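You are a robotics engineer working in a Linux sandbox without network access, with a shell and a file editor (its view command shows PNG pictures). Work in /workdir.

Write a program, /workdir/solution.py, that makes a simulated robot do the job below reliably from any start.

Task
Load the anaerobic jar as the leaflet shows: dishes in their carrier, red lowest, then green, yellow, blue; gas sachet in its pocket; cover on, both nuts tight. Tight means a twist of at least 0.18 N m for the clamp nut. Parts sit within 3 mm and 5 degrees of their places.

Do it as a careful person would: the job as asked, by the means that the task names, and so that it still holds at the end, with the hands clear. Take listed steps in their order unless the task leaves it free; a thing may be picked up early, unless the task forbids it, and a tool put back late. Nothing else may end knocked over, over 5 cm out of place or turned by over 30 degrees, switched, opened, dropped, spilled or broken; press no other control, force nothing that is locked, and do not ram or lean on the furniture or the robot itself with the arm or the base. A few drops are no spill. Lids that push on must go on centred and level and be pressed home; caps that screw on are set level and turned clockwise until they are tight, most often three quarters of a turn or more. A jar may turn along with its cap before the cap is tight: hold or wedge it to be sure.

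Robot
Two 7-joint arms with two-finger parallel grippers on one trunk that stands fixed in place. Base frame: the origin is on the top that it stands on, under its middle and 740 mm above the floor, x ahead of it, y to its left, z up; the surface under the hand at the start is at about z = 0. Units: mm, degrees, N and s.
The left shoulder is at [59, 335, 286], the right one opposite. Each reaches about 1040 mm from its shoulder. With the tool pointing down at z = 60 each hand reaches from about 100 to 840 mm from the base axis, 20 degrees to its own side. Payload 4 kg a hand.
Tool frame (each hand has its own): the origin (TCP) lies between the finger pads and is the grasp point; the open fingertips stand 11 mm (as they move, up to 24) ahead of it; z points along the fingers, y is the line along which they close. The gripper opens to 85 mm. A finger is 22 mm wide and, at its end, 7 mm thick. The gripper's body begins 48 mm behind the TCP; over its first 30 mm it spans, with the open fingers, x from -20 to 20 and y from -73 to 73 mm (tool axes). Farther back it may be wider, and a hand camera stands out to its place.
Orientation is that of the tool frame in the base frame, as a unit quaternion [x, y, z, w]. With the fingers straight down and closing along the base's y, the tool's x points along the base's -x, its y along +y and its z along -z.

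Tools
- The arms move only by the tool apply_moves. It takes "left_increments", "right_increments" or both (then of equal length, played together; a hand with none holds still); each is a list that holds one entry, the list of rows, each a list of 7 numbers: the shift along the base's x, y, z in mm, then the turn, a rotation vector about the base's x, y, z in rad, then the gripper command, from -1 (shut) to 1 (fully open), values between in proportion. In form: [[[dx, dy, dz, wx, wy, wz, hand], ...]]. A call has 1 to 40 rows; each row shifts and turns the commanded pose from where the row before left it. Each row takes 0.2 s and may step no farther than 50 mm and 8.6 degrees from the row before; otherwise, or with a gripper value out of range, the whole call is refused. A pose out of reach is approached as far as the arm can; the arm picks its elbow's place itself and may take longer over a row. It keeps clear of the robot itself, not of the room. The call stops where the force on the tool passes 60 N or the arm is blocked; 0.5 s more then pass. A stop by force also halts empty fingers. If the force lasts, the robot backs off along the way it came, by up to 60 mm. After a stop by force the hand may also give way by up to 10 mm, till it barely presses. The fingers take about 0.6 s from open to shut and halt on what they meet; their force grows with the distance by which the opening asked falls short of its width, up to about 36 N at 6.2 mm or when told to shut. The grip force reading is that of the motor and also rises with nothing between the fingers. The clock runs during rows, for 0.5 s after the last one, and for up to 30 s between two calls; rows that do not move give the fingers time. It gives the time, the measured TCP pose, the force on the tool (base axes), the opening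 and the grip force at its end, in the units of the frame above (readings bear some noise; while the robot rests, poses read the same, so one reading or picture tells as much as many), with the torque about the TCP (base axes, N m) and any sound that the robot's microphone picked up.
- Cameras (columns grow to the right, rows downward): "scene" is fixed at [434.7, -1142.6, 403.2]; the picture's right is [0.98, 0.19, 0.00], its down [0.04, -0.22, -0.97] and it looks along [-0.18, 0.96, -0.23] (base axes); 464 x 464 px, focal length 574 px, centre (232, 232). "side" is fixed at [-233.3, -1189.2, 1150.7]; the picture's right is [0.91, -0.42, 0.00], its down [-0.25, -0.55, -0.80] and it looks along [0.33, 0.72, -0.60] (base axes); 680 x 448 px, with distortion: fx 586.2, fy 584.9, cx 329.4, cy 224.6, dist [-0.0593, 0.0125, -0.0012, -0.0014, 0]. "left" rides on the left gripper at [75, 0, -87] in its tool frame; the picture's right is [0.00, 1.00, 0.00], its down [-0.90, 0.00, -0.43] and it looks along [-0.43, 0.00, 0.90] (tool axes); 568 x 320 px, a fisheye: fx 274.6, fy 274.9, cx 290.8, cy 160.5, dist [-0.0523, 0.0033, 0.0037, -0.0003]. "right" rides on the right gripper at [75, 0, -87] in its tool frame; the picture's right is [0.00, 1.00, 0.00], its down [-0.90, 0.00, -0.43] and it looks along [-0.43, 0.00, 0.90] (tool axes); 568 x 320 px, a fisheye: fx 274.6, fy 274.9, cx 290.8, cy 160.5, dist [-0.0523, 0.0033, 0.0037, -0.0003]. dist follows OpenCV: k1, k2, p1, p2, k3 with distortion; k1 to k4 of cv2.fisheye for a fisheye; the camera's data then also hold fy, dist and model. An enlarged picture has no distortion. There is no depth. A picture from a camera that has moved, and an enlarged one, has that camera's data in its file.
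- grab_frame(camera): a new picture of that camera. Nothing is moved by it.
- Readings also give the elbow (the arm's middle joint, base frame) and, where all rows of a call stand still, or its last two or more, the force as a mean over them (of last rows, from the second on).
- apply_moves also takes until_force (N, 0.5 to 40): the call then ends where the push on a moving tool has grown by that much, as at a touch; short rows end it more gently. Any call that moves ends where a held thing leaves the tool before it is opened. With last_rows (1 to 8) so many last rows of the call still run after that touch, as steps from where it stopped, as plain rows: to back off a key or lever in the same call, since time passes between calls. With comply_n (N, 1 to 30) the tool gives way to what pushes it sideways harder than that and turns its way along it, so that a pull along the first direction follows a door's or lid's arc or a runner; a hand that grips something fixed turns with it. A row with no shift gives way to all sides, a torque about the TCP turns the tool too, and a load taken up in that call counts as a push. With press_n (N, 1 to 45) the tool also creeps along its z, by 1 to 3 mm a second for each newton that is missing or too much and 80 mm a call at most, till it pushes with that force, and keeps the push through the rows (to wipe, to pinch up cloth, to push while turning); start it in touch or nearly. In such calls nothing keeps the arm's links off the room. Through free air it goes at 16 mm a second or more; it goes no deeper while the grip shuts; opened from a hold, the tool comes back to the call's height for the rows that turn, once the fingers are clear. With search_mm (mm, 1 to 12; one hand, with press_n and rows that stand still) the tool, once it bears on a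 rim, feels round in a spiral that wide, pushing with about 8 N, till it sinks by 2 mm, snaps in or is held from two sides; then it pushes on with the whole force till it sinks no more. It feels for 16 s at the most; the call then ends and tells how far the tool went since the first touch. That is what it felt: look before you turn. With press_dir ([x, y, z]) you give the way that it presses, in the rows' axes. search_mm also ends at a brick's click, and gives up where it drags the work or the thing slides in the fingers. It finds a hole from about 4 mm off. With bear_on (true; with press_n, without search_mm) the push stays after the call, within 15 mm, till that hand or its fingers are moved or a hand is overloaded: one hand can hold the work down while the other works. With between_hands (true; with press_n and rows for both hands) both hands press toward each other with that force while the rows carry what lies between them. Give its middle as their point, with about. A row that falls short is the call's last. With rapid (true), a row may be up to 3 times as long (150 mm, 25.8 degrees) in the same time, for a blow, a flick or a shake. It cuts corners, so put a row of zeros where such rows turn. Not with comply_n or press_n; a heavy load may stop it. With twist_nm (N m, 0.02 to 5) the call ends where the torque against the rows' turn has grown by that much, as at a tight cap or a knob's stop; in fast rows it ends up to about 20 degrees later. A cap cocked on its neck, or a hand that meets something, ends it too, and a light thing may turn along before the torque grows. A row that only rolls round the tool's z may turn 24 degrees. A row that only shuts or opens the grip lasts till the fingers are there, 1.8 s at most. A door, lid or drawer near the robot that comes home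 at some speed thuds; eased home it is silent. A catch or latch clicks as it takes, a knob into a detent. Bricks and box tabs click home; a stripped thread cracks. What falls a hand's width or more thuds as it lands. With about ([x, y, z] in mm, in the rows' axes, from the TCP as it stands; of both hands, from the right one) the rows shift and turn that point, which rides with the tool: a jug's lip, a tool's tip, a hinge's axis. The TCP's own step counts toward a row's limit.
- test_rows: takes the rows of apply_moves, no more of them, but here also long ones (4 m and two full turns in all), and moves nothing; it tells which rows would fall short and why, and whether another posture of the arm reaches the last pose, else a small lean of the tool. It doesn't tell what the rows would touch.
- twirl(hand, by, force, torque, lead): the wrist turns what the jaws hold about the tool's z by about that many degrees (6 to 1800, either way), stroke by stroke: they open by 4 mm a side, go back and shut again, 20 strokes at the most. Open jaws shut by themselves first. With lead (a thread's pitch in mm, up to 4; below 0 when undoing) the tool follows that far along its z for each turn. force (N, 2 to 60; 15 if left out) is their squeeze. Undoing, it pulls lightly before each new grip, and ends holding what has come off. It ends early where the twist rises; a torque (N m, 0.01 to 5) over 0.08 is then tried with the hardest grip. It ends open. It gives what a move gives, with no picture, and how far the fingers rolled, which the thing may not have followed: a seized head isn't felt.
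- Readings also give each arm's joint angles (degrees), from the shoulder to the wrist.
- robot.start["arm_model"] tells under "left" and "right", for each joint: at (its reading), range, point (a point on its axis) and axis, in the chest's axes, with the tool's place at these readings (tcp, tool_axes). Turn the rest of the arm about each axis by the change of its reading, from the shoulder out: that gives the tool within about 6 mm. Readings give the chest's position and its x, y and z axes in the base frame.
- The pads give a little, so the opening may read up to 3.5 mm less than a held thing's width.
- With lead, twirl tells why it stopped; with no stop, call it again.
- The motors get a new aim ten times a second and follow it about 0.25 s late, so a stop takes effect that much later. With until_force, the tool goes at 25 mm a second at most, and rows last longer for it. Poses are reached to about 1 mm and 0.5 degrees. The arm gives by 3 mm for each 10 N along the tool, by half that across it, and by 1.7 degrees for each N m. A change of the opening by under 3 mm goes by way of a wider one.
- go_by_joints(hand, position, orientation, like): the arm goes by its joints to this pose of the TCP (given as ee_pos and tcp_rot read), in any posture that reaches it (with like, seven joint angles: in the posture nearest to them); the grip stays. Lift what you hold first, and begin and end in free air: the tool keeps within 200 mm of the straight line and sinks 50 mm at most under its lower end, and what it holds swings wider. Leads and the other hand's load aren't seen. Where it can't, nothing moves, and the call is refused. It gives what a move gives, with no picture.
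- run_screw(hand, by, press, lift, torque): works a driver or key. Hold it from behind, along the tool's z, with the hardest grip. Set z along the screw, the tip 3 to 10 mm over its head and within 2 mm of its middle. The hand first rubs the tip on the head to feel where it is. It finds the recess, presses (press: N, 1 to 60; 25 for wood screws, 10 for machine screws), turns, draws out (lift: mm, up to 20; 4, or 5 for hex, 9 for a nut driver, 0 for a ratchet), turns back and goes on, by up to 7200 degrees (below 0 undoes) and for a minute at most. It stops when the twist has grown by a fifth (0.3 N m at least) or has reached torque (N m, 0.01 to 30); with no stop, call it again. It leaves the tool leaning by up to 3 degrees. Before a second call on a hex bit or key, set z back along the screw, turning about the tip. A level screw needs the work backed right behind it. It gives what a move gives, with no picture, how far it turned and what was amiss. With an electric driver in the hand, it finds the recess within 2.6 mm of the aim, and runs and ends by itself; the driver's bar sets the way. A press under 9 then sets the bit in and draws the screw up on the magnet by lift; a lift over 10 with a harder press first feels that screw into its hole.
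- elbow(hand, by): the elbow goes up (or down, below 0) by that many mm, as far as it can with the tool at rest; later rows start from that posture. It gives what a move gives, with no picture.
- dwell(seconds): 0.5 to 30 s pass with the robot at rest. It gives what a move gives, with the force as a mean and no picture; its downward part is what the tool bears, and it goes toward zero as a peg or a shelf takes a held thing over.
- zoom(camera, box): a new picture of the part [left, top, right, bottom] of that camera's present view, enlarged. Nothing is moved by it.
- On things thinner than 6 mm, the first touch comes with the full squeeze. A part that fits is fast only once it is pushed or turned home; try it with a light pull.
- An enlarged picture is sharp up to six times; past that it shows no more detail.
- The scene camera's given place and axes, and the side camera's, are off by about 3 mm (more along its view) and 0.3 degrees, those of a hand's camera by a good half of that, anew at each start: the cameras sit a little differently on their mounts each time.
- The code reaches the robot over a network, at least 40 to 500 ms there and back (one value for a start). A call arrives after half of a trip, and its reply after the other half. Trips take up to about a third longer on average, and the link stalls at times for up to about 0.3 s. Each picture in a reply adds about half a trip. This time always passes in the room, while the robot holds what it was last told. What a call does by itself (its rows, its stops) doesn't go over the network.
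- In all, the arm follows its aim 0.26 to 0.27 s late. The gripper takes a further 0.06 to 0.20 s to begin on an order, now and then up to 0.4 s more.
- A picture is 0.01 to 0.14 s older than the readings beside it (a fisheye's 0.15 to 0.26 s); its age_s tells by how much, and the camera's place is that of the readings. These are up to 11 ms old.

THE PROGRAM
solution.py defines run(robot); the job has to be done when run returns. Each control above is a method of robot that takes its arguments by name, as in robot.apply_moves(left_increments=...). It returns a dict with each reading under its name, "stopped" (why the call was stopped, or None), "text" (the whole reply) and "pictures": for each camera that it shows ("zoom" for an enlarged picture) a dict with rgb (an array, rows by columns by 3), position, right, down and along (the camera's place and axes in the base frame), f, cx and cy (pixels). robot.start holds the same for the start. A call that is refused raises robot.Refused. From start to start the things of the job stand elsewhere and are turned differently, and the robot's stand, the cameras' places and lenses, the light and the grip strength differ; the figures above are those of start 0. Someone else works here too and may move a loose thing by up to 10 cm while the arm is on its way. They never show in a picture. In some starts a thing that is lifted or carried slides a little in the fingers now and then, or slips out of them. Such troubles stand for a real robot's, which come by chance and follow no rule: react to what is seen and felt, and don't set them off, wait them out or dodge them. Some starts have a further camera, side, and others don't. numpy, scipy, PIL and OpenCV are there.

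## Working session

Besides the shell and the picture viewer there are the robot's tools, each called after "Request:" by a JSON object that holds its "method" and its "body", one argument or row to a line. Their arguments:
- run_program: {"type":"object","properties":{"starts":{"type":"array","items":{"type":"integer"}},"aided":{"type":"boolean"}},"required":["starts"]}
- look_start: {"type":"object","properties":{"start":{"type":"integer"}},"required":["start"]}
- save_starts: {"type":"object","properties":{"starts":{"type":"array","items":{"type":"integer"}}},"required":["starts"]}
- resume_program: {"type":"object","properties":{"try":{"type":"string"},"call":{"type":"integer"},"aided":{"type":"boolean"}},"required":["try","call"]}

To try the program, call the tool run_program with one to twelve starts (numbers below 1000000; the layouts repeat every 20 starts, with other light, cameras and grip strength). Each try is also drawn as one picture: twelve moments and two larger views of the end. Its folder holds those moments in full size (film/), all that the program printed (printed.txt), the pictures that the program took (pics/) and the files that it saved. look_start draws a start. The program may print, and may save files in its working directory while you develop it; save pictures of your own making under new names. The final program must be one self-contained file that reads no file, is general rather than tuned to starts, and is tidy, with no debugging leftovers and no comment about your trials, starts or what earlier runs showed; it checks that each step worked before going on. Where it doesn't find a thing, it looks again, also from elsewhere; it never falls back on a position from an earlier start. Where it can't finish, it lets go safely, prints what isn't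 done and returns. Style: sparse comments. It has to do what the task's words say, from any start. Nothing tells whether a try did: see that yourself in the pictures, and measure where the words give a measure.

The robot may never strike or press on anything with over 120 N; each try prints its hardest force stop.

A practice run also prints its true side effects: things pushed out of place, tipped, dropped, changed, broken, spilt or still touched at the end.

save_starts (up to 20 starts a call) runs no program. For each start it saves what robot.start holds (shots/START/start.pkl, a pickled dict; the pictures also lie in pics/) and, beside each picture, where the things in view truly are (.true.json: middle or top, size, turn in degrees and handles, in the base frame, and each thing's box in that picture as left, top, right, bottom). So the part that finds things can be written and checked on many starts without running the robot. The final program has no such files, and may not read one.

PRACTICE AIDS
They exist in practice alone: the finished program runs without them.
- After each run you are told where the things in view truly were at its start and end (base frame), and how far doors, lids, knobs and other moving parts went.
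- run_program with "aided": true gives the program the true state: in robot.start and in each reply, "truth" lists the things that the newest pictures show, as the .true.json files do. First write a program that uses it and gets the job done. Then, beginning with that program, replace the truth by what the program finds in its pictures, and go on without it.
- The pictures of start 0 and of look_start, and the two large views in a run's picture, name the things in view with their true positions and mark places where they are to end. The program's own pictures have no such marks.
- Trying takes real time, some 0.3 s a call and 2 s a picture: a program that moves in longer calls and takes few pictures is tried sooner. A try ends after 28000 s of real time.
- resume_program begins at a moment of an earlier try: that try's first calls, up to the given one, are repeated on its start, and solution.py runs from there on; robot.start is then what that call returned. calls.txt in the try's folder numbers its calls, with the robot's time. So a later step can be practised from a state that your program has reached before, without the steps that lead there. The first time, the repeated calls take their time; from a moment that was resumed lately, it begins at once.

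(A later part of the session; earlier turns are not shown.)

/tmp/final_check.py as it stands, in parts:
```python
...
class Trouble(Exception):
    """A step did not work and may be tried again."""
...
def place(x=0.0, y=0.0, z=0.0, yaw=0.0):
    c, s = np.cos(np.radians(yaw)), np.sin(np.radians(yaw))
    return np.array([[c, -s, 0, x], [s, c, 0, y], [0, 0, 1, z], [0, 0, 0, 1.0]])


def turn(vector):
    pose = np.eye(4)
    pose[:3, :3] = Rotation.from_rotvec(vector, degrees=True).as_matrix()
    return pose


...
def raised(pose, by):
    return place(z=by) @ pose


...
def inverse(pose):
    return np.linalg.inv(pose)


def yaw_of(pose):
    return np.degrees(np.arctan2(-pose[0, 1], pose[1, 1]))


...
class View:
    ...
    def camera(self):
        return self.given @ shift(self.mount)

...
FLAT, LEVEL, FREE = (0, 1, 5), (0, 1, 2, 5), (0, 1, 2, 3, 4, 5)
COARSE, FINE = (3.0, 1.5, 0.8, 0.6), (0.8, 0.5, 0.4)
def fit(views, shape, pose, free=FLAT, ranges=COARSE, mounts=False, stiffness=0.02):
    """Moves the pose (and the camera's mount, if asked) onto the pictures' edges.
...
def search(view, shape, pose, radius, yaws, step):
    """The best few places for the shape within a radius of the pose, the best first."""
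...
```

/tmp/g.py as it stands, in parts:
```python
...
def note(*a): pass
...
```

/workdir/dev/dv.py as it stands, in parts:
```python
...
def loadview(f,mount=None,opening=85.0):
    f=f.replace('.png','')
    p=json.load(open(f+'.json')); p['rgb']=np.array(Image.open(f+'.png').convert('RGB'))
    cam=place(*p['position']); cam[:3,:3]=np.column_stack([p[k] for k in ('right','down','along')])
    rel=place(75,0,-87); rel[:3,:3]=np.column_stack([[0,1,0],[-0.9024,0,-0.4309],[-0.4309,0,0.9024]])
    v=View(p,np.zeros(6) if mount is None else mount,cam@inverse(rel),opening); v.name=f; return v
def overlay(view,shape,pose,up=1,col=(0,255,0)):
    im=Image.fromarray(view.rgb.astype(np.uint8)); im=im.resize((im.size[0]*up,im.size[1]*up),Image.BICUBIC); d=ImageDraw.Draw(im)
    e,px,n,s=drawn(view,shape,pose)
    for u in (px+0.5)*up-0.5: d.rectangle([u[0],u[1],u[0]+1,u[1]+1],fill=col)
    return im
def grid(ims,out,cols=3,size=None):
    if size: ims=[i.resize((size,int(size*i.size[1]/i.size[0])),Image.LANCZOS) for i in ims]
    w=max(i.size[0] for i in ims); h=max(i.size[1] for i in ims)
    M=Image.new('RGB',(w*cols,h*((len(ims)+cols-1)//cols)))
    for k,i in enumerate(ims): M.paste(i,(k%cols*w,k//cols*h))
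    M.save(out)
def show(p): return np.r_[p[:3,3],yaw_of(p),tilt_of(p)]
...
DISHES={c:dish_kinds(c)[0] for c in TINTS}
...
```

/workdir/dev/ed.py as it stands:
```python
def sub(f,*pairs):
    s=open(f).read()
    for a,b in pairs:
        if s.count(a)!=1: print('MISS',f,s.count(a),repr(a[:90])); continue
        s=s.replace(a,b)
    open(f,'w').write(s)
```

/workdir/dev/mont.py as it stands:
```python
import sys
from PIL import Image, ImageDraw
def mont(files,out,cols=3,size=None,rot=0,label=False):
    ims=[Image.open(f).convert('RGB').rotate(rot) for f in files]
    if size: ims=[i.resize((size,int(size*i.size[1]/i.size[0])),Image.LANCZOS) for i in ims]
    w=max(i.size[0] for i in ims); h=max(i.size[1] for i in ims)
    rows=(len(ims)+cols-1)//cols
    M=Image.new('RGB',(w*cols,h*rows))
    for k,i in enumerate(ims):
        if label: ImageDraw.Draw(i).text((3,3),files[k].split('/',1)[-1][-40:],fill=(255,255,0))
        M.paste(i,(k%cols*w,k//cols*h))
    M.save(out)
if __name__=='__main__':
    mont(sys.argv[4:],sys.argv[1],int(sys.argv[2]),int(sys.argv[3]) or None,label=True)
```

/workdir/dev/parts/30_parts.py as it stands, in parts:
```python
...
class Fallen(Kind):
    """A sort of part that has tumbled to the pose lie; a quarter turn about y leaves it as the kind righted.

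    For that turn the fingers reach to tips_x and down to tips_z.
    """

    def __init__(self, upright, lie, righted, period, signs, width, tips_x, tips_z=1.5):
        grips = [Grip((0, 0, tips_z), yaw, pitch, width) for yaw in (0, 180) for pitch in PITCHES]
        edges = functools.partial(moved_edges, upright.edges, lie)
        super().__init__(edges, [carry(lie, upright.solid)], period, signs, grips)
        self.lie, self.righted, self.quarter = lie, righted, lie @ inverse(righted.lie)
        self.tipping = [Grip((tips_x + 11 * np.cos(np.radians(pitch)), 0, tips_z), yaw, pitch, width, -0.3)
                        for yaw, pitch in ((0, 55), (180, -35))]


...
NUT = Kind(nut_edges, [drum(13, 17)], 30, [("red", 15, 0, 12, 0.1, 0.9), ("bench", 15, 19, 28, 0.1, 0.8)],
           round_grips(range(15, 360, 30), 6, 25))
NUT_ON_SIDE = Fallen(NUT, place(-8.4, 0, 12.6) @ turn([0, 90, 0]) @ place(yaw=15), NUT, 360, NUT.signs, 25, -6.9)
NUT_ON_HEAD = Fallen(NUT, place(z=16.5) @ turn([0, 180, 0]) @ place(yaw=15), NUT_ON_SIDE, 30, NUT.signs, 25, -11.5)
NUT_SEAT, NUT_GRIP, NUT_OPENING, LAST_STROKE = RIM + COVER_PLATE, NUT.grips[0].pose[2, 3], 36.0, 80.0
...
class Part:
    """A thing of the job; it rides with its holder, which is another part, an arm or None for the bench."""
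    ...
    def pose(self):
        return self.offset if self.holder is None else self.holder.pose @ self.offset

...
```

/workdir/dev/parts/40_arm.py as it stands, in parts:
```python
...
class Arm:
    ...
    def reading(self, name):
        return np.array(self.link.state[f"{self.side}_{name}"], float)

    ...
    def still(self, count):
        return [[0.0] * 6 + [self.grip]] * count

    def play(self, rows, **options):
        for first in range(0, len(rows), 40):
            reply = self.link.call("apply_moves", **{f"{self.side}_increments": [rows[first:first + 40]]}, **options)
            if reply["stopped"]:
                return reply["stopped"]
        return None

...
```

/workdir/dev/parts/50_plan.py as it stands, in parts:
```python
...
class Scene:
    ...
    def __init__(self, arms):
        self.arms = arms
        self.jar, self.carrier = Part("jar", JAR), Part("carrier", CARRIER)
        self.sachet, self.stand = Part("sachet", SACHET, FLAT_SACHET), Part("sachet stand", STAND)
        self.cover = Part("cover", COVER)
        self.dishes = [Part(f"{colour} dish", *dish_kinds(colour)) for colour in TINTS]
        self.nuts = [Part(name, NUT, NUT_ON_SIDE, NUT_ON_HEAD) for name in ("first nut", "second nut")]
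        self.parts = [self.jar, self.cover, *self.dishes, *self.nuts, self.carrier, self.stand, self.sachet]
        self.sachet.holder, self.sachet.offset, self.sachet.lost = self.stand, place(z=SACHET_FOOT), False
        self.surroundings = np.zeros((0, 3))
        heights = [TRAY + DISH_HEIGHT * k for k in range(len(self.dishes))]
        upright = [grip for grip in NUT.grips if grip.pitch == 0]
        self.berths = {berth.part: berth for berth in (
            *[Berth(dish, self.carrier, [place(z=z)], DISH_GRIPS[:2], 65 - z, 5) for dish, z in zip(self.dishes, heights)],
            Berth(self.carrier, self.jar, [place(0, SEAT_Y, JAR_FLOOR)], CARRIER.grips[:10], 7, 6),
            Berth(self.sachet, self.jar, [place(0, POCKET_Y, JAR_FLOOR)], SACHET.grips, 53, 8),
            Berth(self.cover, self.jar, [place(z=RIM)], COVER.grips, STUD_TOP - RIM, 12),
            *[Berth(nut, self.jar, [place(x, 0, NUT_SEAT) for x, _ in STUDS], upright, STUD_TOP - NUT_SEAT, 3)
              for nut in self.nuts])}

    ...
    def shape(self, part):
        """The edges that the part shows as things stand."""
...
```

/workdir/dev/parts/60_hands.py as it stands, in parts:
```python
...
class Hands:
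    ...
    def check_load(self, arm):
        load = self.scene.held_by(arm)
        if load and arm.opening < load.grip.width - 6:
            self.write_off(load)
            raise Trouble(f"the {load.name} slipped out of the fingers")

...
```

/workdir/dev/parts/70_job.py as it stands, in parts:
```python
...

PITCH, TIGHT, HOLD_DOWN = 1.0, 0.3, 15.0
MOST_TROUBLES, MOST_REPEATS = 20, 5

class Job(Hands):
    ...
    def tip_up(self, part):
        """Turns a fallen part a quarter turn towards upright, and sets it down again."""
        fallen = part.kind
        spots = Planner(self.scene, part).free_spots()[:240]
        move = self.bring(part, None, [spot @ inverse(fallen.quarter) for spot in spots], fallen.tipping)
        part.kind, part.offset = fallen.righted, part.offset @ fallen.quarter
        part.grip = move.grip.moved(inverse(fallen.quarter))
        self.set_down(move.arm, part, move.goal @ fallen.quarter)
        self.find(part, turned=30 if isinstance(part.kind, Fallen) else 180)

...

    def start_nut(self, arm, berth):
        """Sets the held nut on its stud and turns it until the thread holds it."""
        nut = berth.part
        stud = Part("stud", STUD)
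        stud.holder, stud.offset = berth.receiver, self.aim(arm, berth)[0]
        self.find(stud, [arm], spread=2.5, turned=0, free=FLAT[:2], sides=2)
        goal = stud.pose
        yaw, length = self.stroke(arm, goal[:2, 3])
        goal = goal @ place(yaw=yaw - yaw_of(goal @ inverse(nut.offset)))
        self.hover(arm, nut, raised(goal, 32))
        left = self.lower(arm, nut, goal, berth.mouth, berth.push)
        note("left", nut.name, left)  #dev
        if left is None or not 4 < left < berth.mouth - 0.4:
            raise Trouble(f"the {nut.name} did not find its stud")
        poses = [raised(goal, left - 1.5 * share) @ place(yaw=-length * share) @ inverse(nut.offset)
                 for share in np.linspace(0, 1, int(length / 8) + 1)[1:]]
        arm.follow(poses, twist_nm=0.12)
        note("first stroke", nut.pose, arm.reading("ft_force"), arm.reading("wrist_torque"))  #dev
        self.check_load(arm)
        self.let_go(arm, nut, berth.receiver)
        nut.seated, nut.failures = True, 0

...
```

```bash
cd /workdir/dev; PYTHONPATH=. python3 - <<'E'
from ed import sub
sub('parts/70_job.py',
("""PITCH, TIGHT, HOLD_DOWN = 1.0, 0.3, 15.0
""","""PITCH, THREAD_TOP, TIGHT, HOLD_DOWN = 1.0, 7.7, 0.3, 15.0
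"""),
("""    def start_nut(self, arm, berth):
""","""    def press_on(self, arm, nut):
        \"\"\"Presses the held nut, giving way sideways, down to where the thread begins; turned higher up, it jumps off.\"\"\"
        for _ in range(3):
            if nut.pose[2, 3] > NUT_SEAT + THREAD_TOP:
                arm.play(arm.still(5), press_n=4, press_dir=[0, 0, -1], comply_n=1)
                note("  press", nut.pose, arm.reading("ft_force"))  #dev
                self.check_load(arm)
        return NUT_SEAT + 4 < nut.pose[2, 3] <= NUT_SEAT + THREAD_TOP

    def start_nut(self, arm, berth):
"""),
("""        if left is None or not 4 < left < berth.mouth - 0.4:
            raise Trouble(f"the {nut.name} did not find its stud")
        poses = [raised(goal, left - 1.5 * share) @ place(yaw=-length * share) @ inverse(nut.offset)
""","""        if left is None or left > berth.mouth + 1 or not self.press_on(arm, nut):
            raise Trouble(f"the {nut.name} did not find its stud")
        start = place(*nut.pose[:3, 3], yaw_of(goal))
        poses = [start @ place(z=-1.5 * share, yaw=-length * share) @ inverse(nut.offset)
"""),
("""Turns a fallen part a quarter turn towards upright""","""Turns a fallen part one step towards upright"""),
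)
s=open('parts/70_job.py').read().replace('fallen.quarter','fallen.tilt'); open('parts/70_job.py','w').write(s)
sub('parts/30_parts.py',
("""tumbled to the pose lie; a quarter turn about y leaves it as the kind righted.

    For that turn the fingers reach to tips_x and down to tips_z.""","""tumbled to the pose lie; a turn about y leaves it as the kind righted.

    For that turn the fingers reach to tips_x and down to tips_z, and lean by one of the pitches."""),
("tips_x, tips_z=1.5):","tips_x, tips_z=1.5, pitches=(55, -35)):"),
("self.lie, self.righted, self.quarter =","self.lie, self.righted, self.tilt ="),
("for yaw, pitch in ((0, 55), (180, -35))]","for yaw, pitch in zip((0, 180), pitches)]"),
("""NUT_ON_HEAD = ""","""NUT_ASLANT = Fallen(NUT, place(-6.2, 0, 5.6) @ turn([0, 47, 0]) @ place(yaw=15), NUT, 360, NUT.signs, 25, -11.9, 5.3, (24, -24))
NUT_ON_HEAD = """),
)
sub('parts/50_plan.py',("Part(name, NUT, NUT_ON_SIDE, NUT_ON_HEAD)","Part(name, NUT, NUT_ASLANT, NUT_ON_SIDE, NUT_ON_HEAD)"))
E
grep -n "quarter" parts/*.py mock.py *.py | head; cat dv.py; sed -n 1,60p parts/20_view.py; cat nut_test.py | head -60
```

```text
final_v1.py:477:    """A sort of part that has tumbled to the pose lie; a quarter turn about y leaves it as the kind righted.
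final_v1.py:486:        self.lie, self.righted, self.quarter = lie, righted, lie @ inverse(righted.lie)
final_v1.py:1600:        """Turns a fallen part a quarter turn towards upright, and sets it down again."""
final_v1.py:1603:        move = self.bring(part, None, [spot @ inverse(fallen.quarter) for spot in spots], fallen.tipping)
final_v1.py:1604:        part.kind, part.offset = fallen.righted, part.offset @ fallen.quarter
final_v1.py:1605:        part.grip = move.grip.moved(inverse(fallen.quarter))
final_v1.py:1606:        self.set_down(move.arm, part, move.goal @ fallen.quarter)
flip_test.py:12:        grips=[g.moved(inverse(fallen.quarter)) for g in fallen.tipping]
flip_test.py:14:        move=job.bring(part,None,[s@fallen.quarter for s in spots],grips)
flip_test.py:15:        part.kind,part.offset=fallen,part.offset@inverse(fallen.quarter); part.grip=move.grip.moved(fallen.quarter)
import json,glob,os,sys,pickle
from PIL import Image, ImageDraw
_here=os.path.dirname(os.path.abspath(__file__))
for _f in sorted(glob.glob(_here+'/parts/*.py')): exec(compile(open(_f).read(),_f,'exec'))
np.set_printoptions(suppress=True,linewidth=200,precision=2)
TRUTH={int(k):v for k,v in json.load(open(_here+'/truth.json')).items()}
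def loadview(f,mount=None,opening=85.0):
    f=f.replace('.png','')
    p=json.load(open(f+'.json')); p['rgb']=np.array(Image.open(f+'.png').convert('RGB'))
    cam=place(*p['position']); cam[:3,:3]=np.column_stack([p[k] for k in ('right','down','along')])
    rel=place(75,0,-87); rel[:3,:3]=np.column_stack([[0,1,0],[-0.9024,0,-0.4309],[-0.4309,0,0.9024]])
    v=View(p,np.zeros(6) if mount is None else mount,cam@inverse(rel),opening); v.name=f; return v
def overlay(view,shape,pose,up=1,col=(0,255,0)):
    im=Image.fromarray(view.rgb.astype(np.uint8)); im=im.resize((im.size[0]*up,im.size[1]*up),Image.BICUBIC); d=ImageDraw.Draw(im)
    e,px,n,s=drawn(view,shape,pose)
    for u in (px+0.5)*up-0.5: d.rectangle([u[0],u[1],u[0]+1,u[1]+1],fill=col)
    return im
def grid(ims,out,cols=3,size=None):
    if size: ims=[i.resize((size,int(size*i.size[1]/i.size[0])),Image.LANCZOS) for i in ims]
    w=max(i.size[0] for i in ims); h=max(i.size[1] for i in ims)
    M=Image.new('RGB',(w*cols,h*((len(ims)+cols-1)//cols)))
    for k,i in enumerate(ims): M.paste(i,(k%cols*w,k//cols*h))
    M.save(out)
def show(p): return np.r_[p[:3,3],yaw_of(p),tilt_of(p)]
def ortho(view,pose,z,x0,x1,y0,y1,res,ticks=10):
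    U,V=np.meshgrid(np.arange(x0,x1,res),np.arange(y1,y0,-res))
    im=Image.fromarray(view.sample(view.project(carry(pose,np.stack([U,V,np.full_like(U,z)],-1)))).clip(0,255).astype(np.uint8))
    d=ImageDraw.Draw(im)
    if ticks:
        for x in np.arange(np.ceil(x0/ticks)*ticks,x1,ticks):
            d.text(((x-x0)/res,0),str(int(x)),fill=(255,255,0))
            for y in np.arange(np.ceil(y0/ticks)*ticks,y1,ticks): d.rectangle([(x-x0)/res,(y1-y)/res,(x-x0)/res+1,(y1-y)/res+1],fill=(0,255,0))
        for y in np.arange(np.ceil(y0/ticks)*ticks,y1,ticks): d.text((0,(y1-y)/res),str(int(y)),fill=(255,255,0))
    return im
def geofit(views,make,g0,pose,free=FLAT,ranges=(2,1,0.7,0.5),mounts=()):
    # make(g) -> shape; fits the geometry dict too
    keys=list(g0); g=dict(g0); free=list(free)
    for w in ranges:
        data=[]
        for v in views:
            eye=carry(inverse(pose),v.camera[:3,3]); E=make(g)(eye)
            tagged=np.column_stack([E,np.arange(len(E))])
            pts,found,n,st=trace(v,lambda e:E,pose,w)
            idx=[int(np.argmin(np.abs(E[:,:3]-p).sum(1))) for p in pts]
            D=[]
            for k in keys:
                for eps in (1e-4,-1e-4):
                    E2=make({**g,k:g[k]+eps})(eye)
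                    if len(E2)==len(E): break
                D.append((E2[idx,:3]-E[idx,:3])/eps)
            data.append((v,pts,np.array(D).reshape(len(keys),len(pts),3),found,n,st))
        def res(x):
            c=np.zeros(6); c[free]=x[:len(free)]; P=pose@shift(c); dg=x[len(free):len(free)+len(keys)]; out=[]
            ms=x[len(free)+len(keys):].reshape(-1,6)
            for v,pts,D,found,n,st in data:
                m=next((ms[i] for i,mm in enumerate(mounts) if mm is v.mount),None)
                out.append(np.sum((v.project(carry(P,pts+np.tensordot(dg,D,1)),m)-found)*n,1)*np.sqrt(st))
            return np.concatenate(out)
        x0=np.r_[np.zeros(len(free)+len(keys)),np.ravel(mounts)]
        prior=np.r_[np.full(len(free)+len(keys),0.05),np.tile([.3,.3,.3,3,3,3],len(mounts))]
        Jm=np.column_stack([(res(x0+0.01*e)-res(x0))/0.01 for e in np.eye(len(x0))]); x=x0
        for wd in w*np.array([1,.7,.5,.3,.25,.25,.25]):
            m=res(x); Wt=Jm.T/(1+(m/wd)**2)**2
            x=x-np.linalg.solve(Wt@Jm+np.diag(prior**2),Wt@m+prior**2*x)
        class r: pass
        r.x=x; r.fun=res(x)
        c=np.zeros(6); c[free]=r.x[:len(free)]; pose=pose@shift(c)
        for i,k in enumerate(keys): g[k]+=r.x[len(free)+i]
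        for i,m in enumerate(mounts): m[:]=r.x[len(free)+len(keys):].reshape(-1,6)[i]
    print('pose',show(pose),'mad',np.median(np.abs(r.fun)).round(3),{k:round(float(v),2) for k,v in g.items()},*mounts)
    return pose,g
def shots(d): return sorted([f for f in glob.glob(d+'/pics/*.png') if not os.path.basename(f).startswith('000_')],key=lambda f:int(os.path.basename(f).split('_')[0]))
def kept(run):
    d=glob.glob(f'{_here}/../runs/{run:03d}_*')[0] if isinstance(run,int) else f'{_here}/../runs/{run}'
    out=[]
    for k in pickle.load(open(d+'/kept.pkl','rb')):
        fs=shots(d)[k['index']-1:k['index']]
        if not fs: continue
        v=loadview(fs[0],k['mount']); v.tool=k['tool']; v.clear=np.unpackbits(k['clear'])[:v.clear.size].reshape(v.clear.shape)
        k['view']=v; k['run']=os.path.basename(d); out.append(k)
    return out
DISHES={c:dish_kinds(c)[0] for c in TINTS}
def kind_of(name): return DISHES[name.split()[0]] if 'dish' in name else {'jar':JAR,'carrier':CARRIER,'sachet':SACHET,'cover':COVER,'nut':NUT}[name.split()[-1]]
def sheet(ks,cols=5,size=320,out='../pics/m.png',edges=True):
    ims=[]
    for k in ks:
        im=overlay(k['view'],kind_of(k['name']).edges,k['pose']) if edges and k['pose'] is not None else Image.fromarray(k['view'].rgb.astype(np.uint8))
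        im.thumbnail((size,size),Image.LANCZOS); ImageDraw.Draw(im).text((2,2),f"{k['run'][:3]} {k['index']} {k['name']} {k['share']:.2f}",fill=(255,255,0)); ims.append(im)
    grid(ims,out,cols)
def multifit(items,make,g0,ranges=(2,1.2,0.8,0.6,0.5)):
    # items: dicts with views, pose, free, tag ; make(g,tag)->shape
    keys=list(g0); g=dict(g0)
    for w in ranges:
        rows=[]; off=len(keys); cols=[]
        for it in items:
            cols.append(off); off+=len(it['free'])
        Js,rs,ws=[],[],[]
        for it,c0 in zip(items,cols):
            for v in it['views']:
                pose=it['pose']; eye=carry(inverse(pose),v.camera[:3,3]); E=make(g,it.get('tag'))(eye)
                pts,found,n,st=trace(v,lambda e:E,pose,w)
                idx=cKDTree(E[:,:3]).query(pts)[1]
                f=lambda P,X:np.sum((v.project(carry(P,X))-found)*n,1)
                r=f(pose,pts); J=np.zeros((len(r),off))
                for i,k in enumerate(keys):
                    for eps in (1e-4,-1e-4):
                        E2=make({**g,k:g[k]+eps},it.get('tag'))(eye)
                        if len(E2)==len(E): break
                    J[:,i]=(f(pose,E2[idx,:3])-r)/eps
                for i,a in enumerate(it['free']):
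                    c=np.zeros(6); c[a]=0.01; J[:,c0+i]=(f(pose@shift(c),pts)-r)/0.01
                Js.append(J); rs.append(r); ws.append(st)
        J,r,st=np.vstack(Js),np.concatenate(rs),np.concatenate(ws); x=np.zeros(off); prior=np.full(off,0.15)
        for wd in w*np.array([1,.7,.5,.3,.25,.25,.25]):
            m=r+J@x; Wt=J.T*(st/(1+(m/wd)**2)**2)
            x=x-np.linalg.solve(Wt@J+np.diag(prior**2),Wt@m+prior**2*x)
        for i,k in enumerate(keys): g[k]+=x[i]
        for it,c0 in zip(items,cols):
            c=np.zeros(6); c[list(it['free'])]=x[c0:c0+len(it['free'])]; it['pose']=it['pose']@shift(c)
    m=r+J@x
    print('mad',np.median(np.abs(m[st>.5])).round(3),'share',np.mean(st*(np.abs(m)<.45)).round(2),{k:round(float(v),2) for k,v in g.items()})
    return g
# ---------------------------------------------------------------- pictures and edge fitting

CAMERA_AT = np.array([75.0, 0.0, -87.0])
ANY, LIGHTER, DARKER = np.zeros(3), np.ones(3) / 3, -np.ones(3) / 3
REDDER = np.array([0.7, -0.4, -0.3])


def tip_ahead(opening):
    """How far the fingertips stand ahead of the TCP."""
    return np.sqrt(57.5 ** 2 - (opening / 2 - 5.7) ** 2) - 33.0


def hand_boxes(opening):
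    """The hand as boxes (low corner, high corner) in the tool frame, the fingers' six first."""
    half, tip = opening / 2, tip_ahead(opening)
    finger = [((-11, half, tip - 38), (11, half + 7, tip)),
              ((-11, half + 7, tip - 42), (11, half + 14, tip - 8)),
              ((-20, min(half, 15), -85), (20, half + 31, tip - 38))]
    mirrored = [((low[0], -high[1], low[2]), (high[0], -low[1], high[2])) for low, high in finger]
    return [*finger, *mirrored,
            ((-20, -70, -90), (20, 70, -62)), ((66, -17, -114), (102, 17, -78)), ((38, -10, -126), (70, 10, -100)),
            ((-54, -18, -118), (-22, 18, -79)), ((-38, -38, -140), (38, 38, -97)), ((30, -46, -163), (80, 46, -138)),
            ((-45, -45, -350), (45, 45, -140))]


def box_points(low, high, spacing):
    axes = [np.linspace(a, b, int(np.ceil((b - a) / spacing)) + 1) for a, b in zip(low, high)]
    return np.stack(np.meshgrid(*axes, indexing="ij"), -1).reshape(-1, 3)


def shift(change):
    """The small motion (x, y, z, and a rotation vector) as a pose."""
    pose = turn(change[3:])
    pose[:3, 3] = change[:3]
    return pose


class View:
    """A picture from a hand's camera; mount is that camera's offset from its given place."""

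    def __init__(self, picture, mount, tool_pose, opening):
        self.rgb = np.asarray(picture["rgb"], np.float32)
        self.mount, self.tool = mount, tool_pose
        self.given = place(*picture["position"])
        self.given[:3, :3] = np.column_stack([picture[k] for k in ("right", "down", "along")])
        self.focal = np.array([picture["f"], picture.get("fy", picture["f"])])
        self.centre = np.array([picture["cx"], picture["cy"]])
        self.fisheye = np.array(picture["dist"]) if picture.get("model") == "fisheye" else None
        self.clear = np.ones(self.rgb.shape[:2], np.uint8)
        if self.fisheye is not None:
            self.clear[:] = 0
            cv2.circle(self.clear, (self.rgb.shape[1] // 2, self.rgb.shape[0] // 2), self.rgb.shape[1] // 2 - 8, 1, -1)
        for low, high in hand_boxes(opening)[:6]:
            self.hide(carry(tool_pose, box_points(np.subtract(low, 1.5), np.add(high, 1.5), 12)))

    @property
    def camera(self):
        return self.given @ shift(self.mount)

    def hide(self, points):
def run(robot):
    import sys,traceback,pickle
    sys.stdout=open('log.txt','w',buffering=1); np.set_printoptions(suppress=True,linewidth=200)
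    now=dict(robot.start); print(list(now))
    class R:
        start=pickle.load(open('/workdir/shots/3/start.pkl','rb'))
        def __getattr__(s,n): return getattr(robot,n)
    job=Job(R()); job.link.state.update(now); sc=job.scene; truth_scene(sc,TRUTH['3'])
    job.arms[0].mount[:]=[-0.67,-0.27,2.24,0.12,-0.01,0.01]; job.arms[1].mount[:]=[1.49,1.94,-3.12,0.18,0.15,0.04]
    sc.jar.offset=place(348.7,-30.5,0,-171.7)
    for p,o in ((sc.carrier,place(0,SEAT_Y,8)),(sc.sachet,place(0,39,8)),(sc.cover,place(z=RIM))): p.holder,p.offset=sc.jar,o
    for k,d in enumerate(sc.dishes): d.holder,d.offset=sc.carrier,place(z=3+15*k)
    job.arms[0].grip=-0.5; job.arms[1].grip=-0.1
    try:
        for nut,x in zip(sc.nuts,(83,-83)):
            nut.offset=nut.offset@place(yaw=0)
            seat=place(x,0,127); arm=job.bring(nut,sc.jar,seat,[g for g in NUT.grips if g.pitch==0])
            goal=job.aim(arm,nut,sc.jar,seat)
            job.travel(arm,raised(goal@inverse(nut.offset),22))
            job.lower(arm,nut,goal,11)
            pose=goal@inverse(nut.offset)
            for k in range(4):
                r=job.link.call('twirl',hand=arm.side,by=360,force=25,torque=0.25,lead=1.0)
                note('twirl',arm.pose[:3,3]-pose[:3,3],arm.pose,arm.opening,{k:v for k,v in r.items() if not k.startswith(('left','right','chest','text','pictures'))},arm.reading('ft_force'),arm.reading('wrist_torque'))
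                if k==0: print(r['text'])
                job.close_up(arm,nut,25)
            nut.width=25; job.let_go(arm,nut,sc.jar)
            job.find(sc.jar,[arm],None,6,5)
    except Exception: traceback.print_exc(file=sys.stdout)
```

```bash
cd /workdir/runs; for r in 038_start119 038_start112; do echo $r; ls $r/pics | grep png | sed 's/_zoom.png//; s/.png//' | sort -n | tr '\n' ' '; echo; done; python3 /workdir/dev/mont.py /tmp/m.png 10 160 $(ls 038_start119/pics/*_zoom.png | sort -t/ -k3 -n)
```

```text
038_start119
000_left 000_right 000_scene 000_side 014_right 022_right 028_right 035_right 052_left 062_left 068_left 075_left 079 082 086 090 093 097 100 105 120 124 129 134 138 153 158 162 178 187 191 203 216 225 229 241 246 257 260 272 277 289_left 297_left 302_left 306_left 320_right 327_right 331_right 335_right 350 353 363 366 378 381 389 393 402 414 422 425 436 439 447 450 462 477 486 489 492 503 567 577 580 583 596 658 662 680 689 703 732 
038_start112
000_left 000_right 000_scene 000_side 014_left 022_left 028_left 035_left 050_right 058_right 064_right 071_right 076 080 084 087 091 094 100 104 107 119 124 128 133 151 156 160 175 184 189 201 205 213 223 232 235 247 261 270 274 285 290 298 302 313 325 334 337 347 358 368 371 382 385 393 396 411 421 430 433 436 450 513 526_left 533_left 537_left 542_left 556_right 563_right 567_right 572_right 575 579 587 611 619 622 625 639 694 699 721 733 738 765 
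```

View /tmp/m.png

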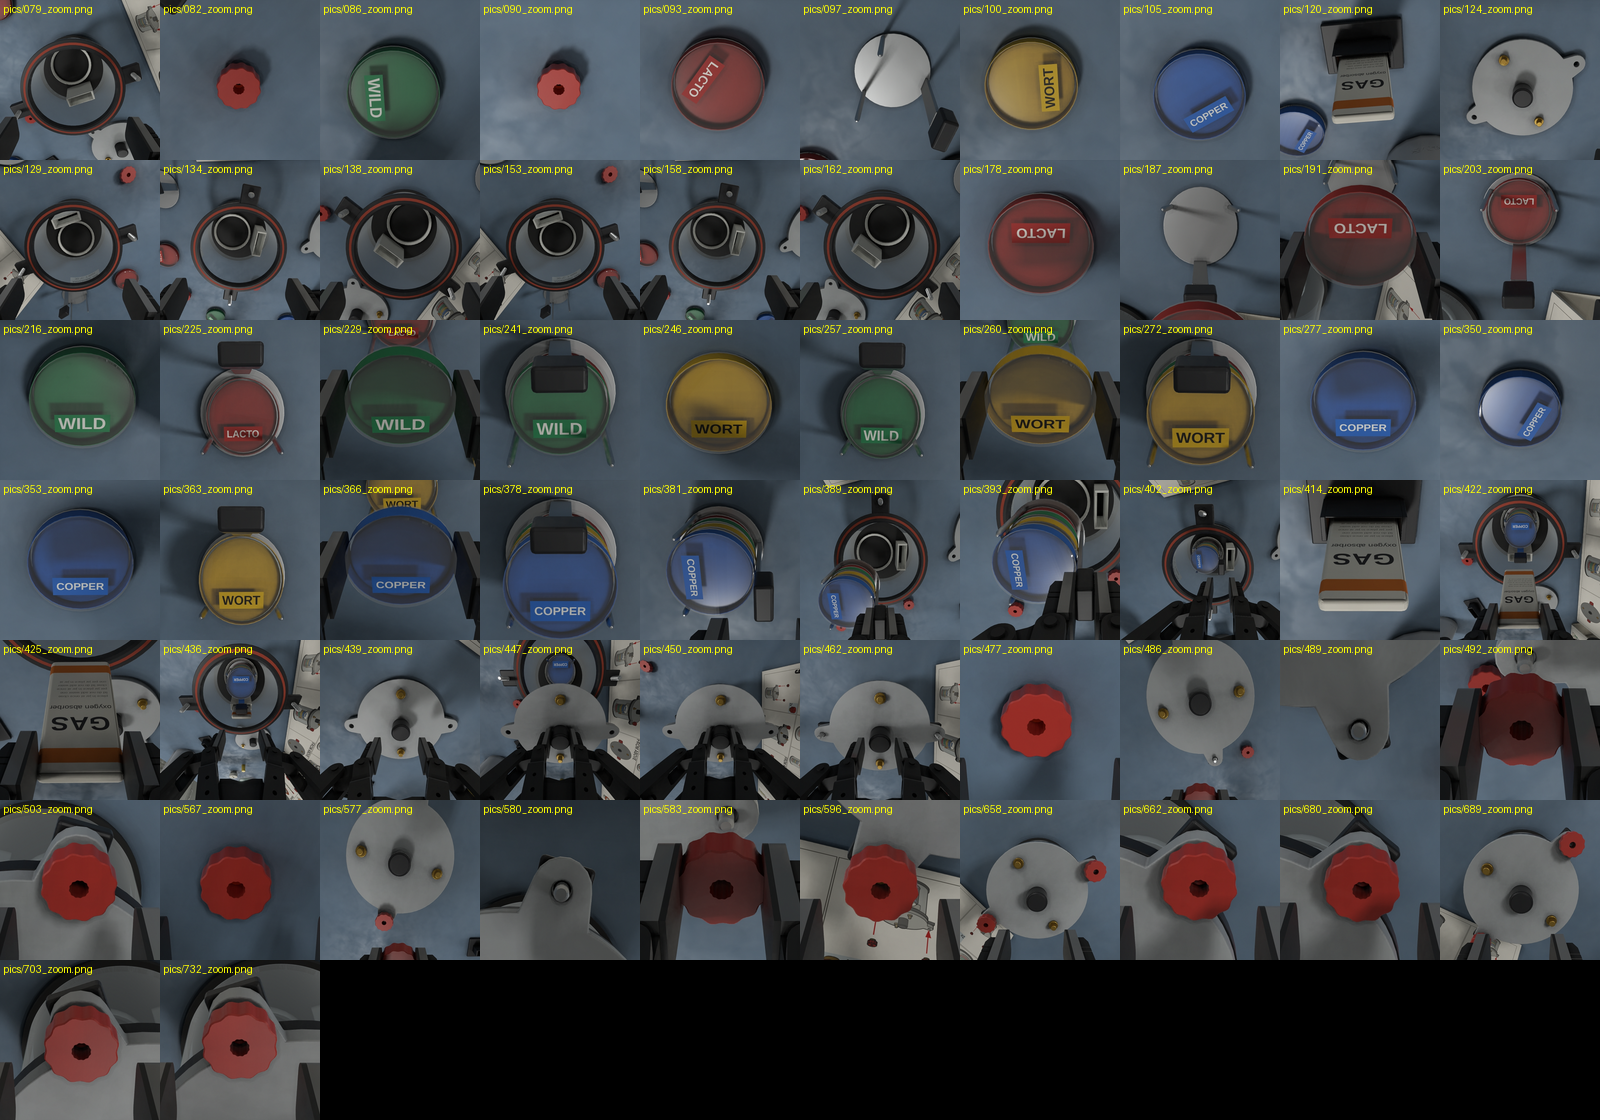

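```bash
cd /workdir/dev; cat > t17.py <<'E'
from dv import *
import dv, time
dv.note=lambda *a:None
def best(view, kinds, guess, spread=14):
    out=[]
    for kind in kinds:
        most=min(180,kind.period/2); yaws=np.arange(-most,most+0.1,5); fits=[(guess,0.0)]
        for start in (guess,*search(view,kind.edges,guess,spread,yaws,min(2.0,kind.radius/6))):
            with contextlib.suppress(Trouble): fits.append(fit([view],kind.edges,start,FLAT,COARSE))
        out.append(max(fits,key=lambda e:e[1]))
    return out
def centre(view,z):
    h,w=view.rgb.shape[:2]; d=view.camera[:3,:3]@np.r_[(np.array([w/2,h/2])-view.centre)/view.focal,1]; e=view.camera[:3,3]
    p=e+d*(z-e[2])/d[2]; return place(p[0],p[1],0)
if __name__=='__main__':
  for r,ps,kinds in (('119',(100,105,277,350,353),[DISHES['blue']]),('112',(513,575,579,587,611),[NUT])):
    for p in ps:
        v=loadview(f'../runs/038_start{r}/pics/{p:03d}_zoom'); print(r,p,[(show(a)[[0,1,3]],round(b,2)) for a,b in best(v,kinds,centre(v,8))])
  K=[NUT,NUT_ASLANT,NUT_ON_SIDE,NUT_ON_HEAD]; ims=[]
  for p in (685,689,693,696,759,762,765,780,783,473,574):
    v=loadview(f'../runs/038_start108/pics/{p:03d}_zoom',opening=43); o=best(v,K,centre(v,9))
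    print(p,[round(b,2) for a,b in o],show(o[1][0])[[0,1,3]])
    im=overlay(v,NUT_ASLANT.edges,o[1][0]); ims.append(im)
  grid(ims,'/tmp/m.png',4,380)
E
python3 t17.py
```

```text
119 100 [(array([338.6 , 273.61,  33.86]), 0.43)]
119 105 [(array([ 115.84, -191.74,  -29.25]), 1.0)]
119 277 [(array([ 114.7, -192.4,  -29.4]), 1.0)]
119 350 [(array([  51.73, -186.57,  -27.46]), 0.99)]
119 353 [(array([  49.87, -186.92,  -27.71]), 1.0)]
112 513 [(array([ 470.3 , -140.89,  -11.6 ]), 0.98)]
112 575 [(array([416.58, -97.36,  10.65]), 0.99)]
112 579 [(array([417.22, -97.67,   8.42]), 0.84)]
112 587 [(array([476.99, -42.9 ,   2.25]), 0.23)]
112 611 [(array([ 460.41, -121.56,   -0.31]), 1.0)]
685 [0.28, 0.53, 0.79, 0.23] [ 511.69 -129.11 -136.75]
689 [0.5, 0.85, 0.49, 0.27] [ 509.77 -129.18 -134.33]
693 [0.57, 0.78, 0.52, 0.32] [ 509.27 -129.23 -134.59]
696 [0.45, 0.73, 0.47, 0.39] [ 509.79 -130.49 -133.46]
759 [0.41, 0.71, 0.43, 0.38] [ 511.84 -127.99 -133.91]
762 [0.3, 0.59, 0.46, 0.26] [ 511.07 -127.57 -148.97]
765 [0.28, 0.65, 0.66, 0.27] [ 508.82 -128.97 -139.85]
780 [0.55, 0.82, 0.45, 0.29] [ 509.32 -128.9  -134.84]
783 [0.6, 0.85, 0.5, 0.28] [ 509.22 -129.   -134.83]
473 [0.98, 0.63, 0.39, 0.21] [117.27 -76.51 -94.55]
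574 [0.91, 0.44, 0.37, 0.29] [188.   218.34   3.19]
```

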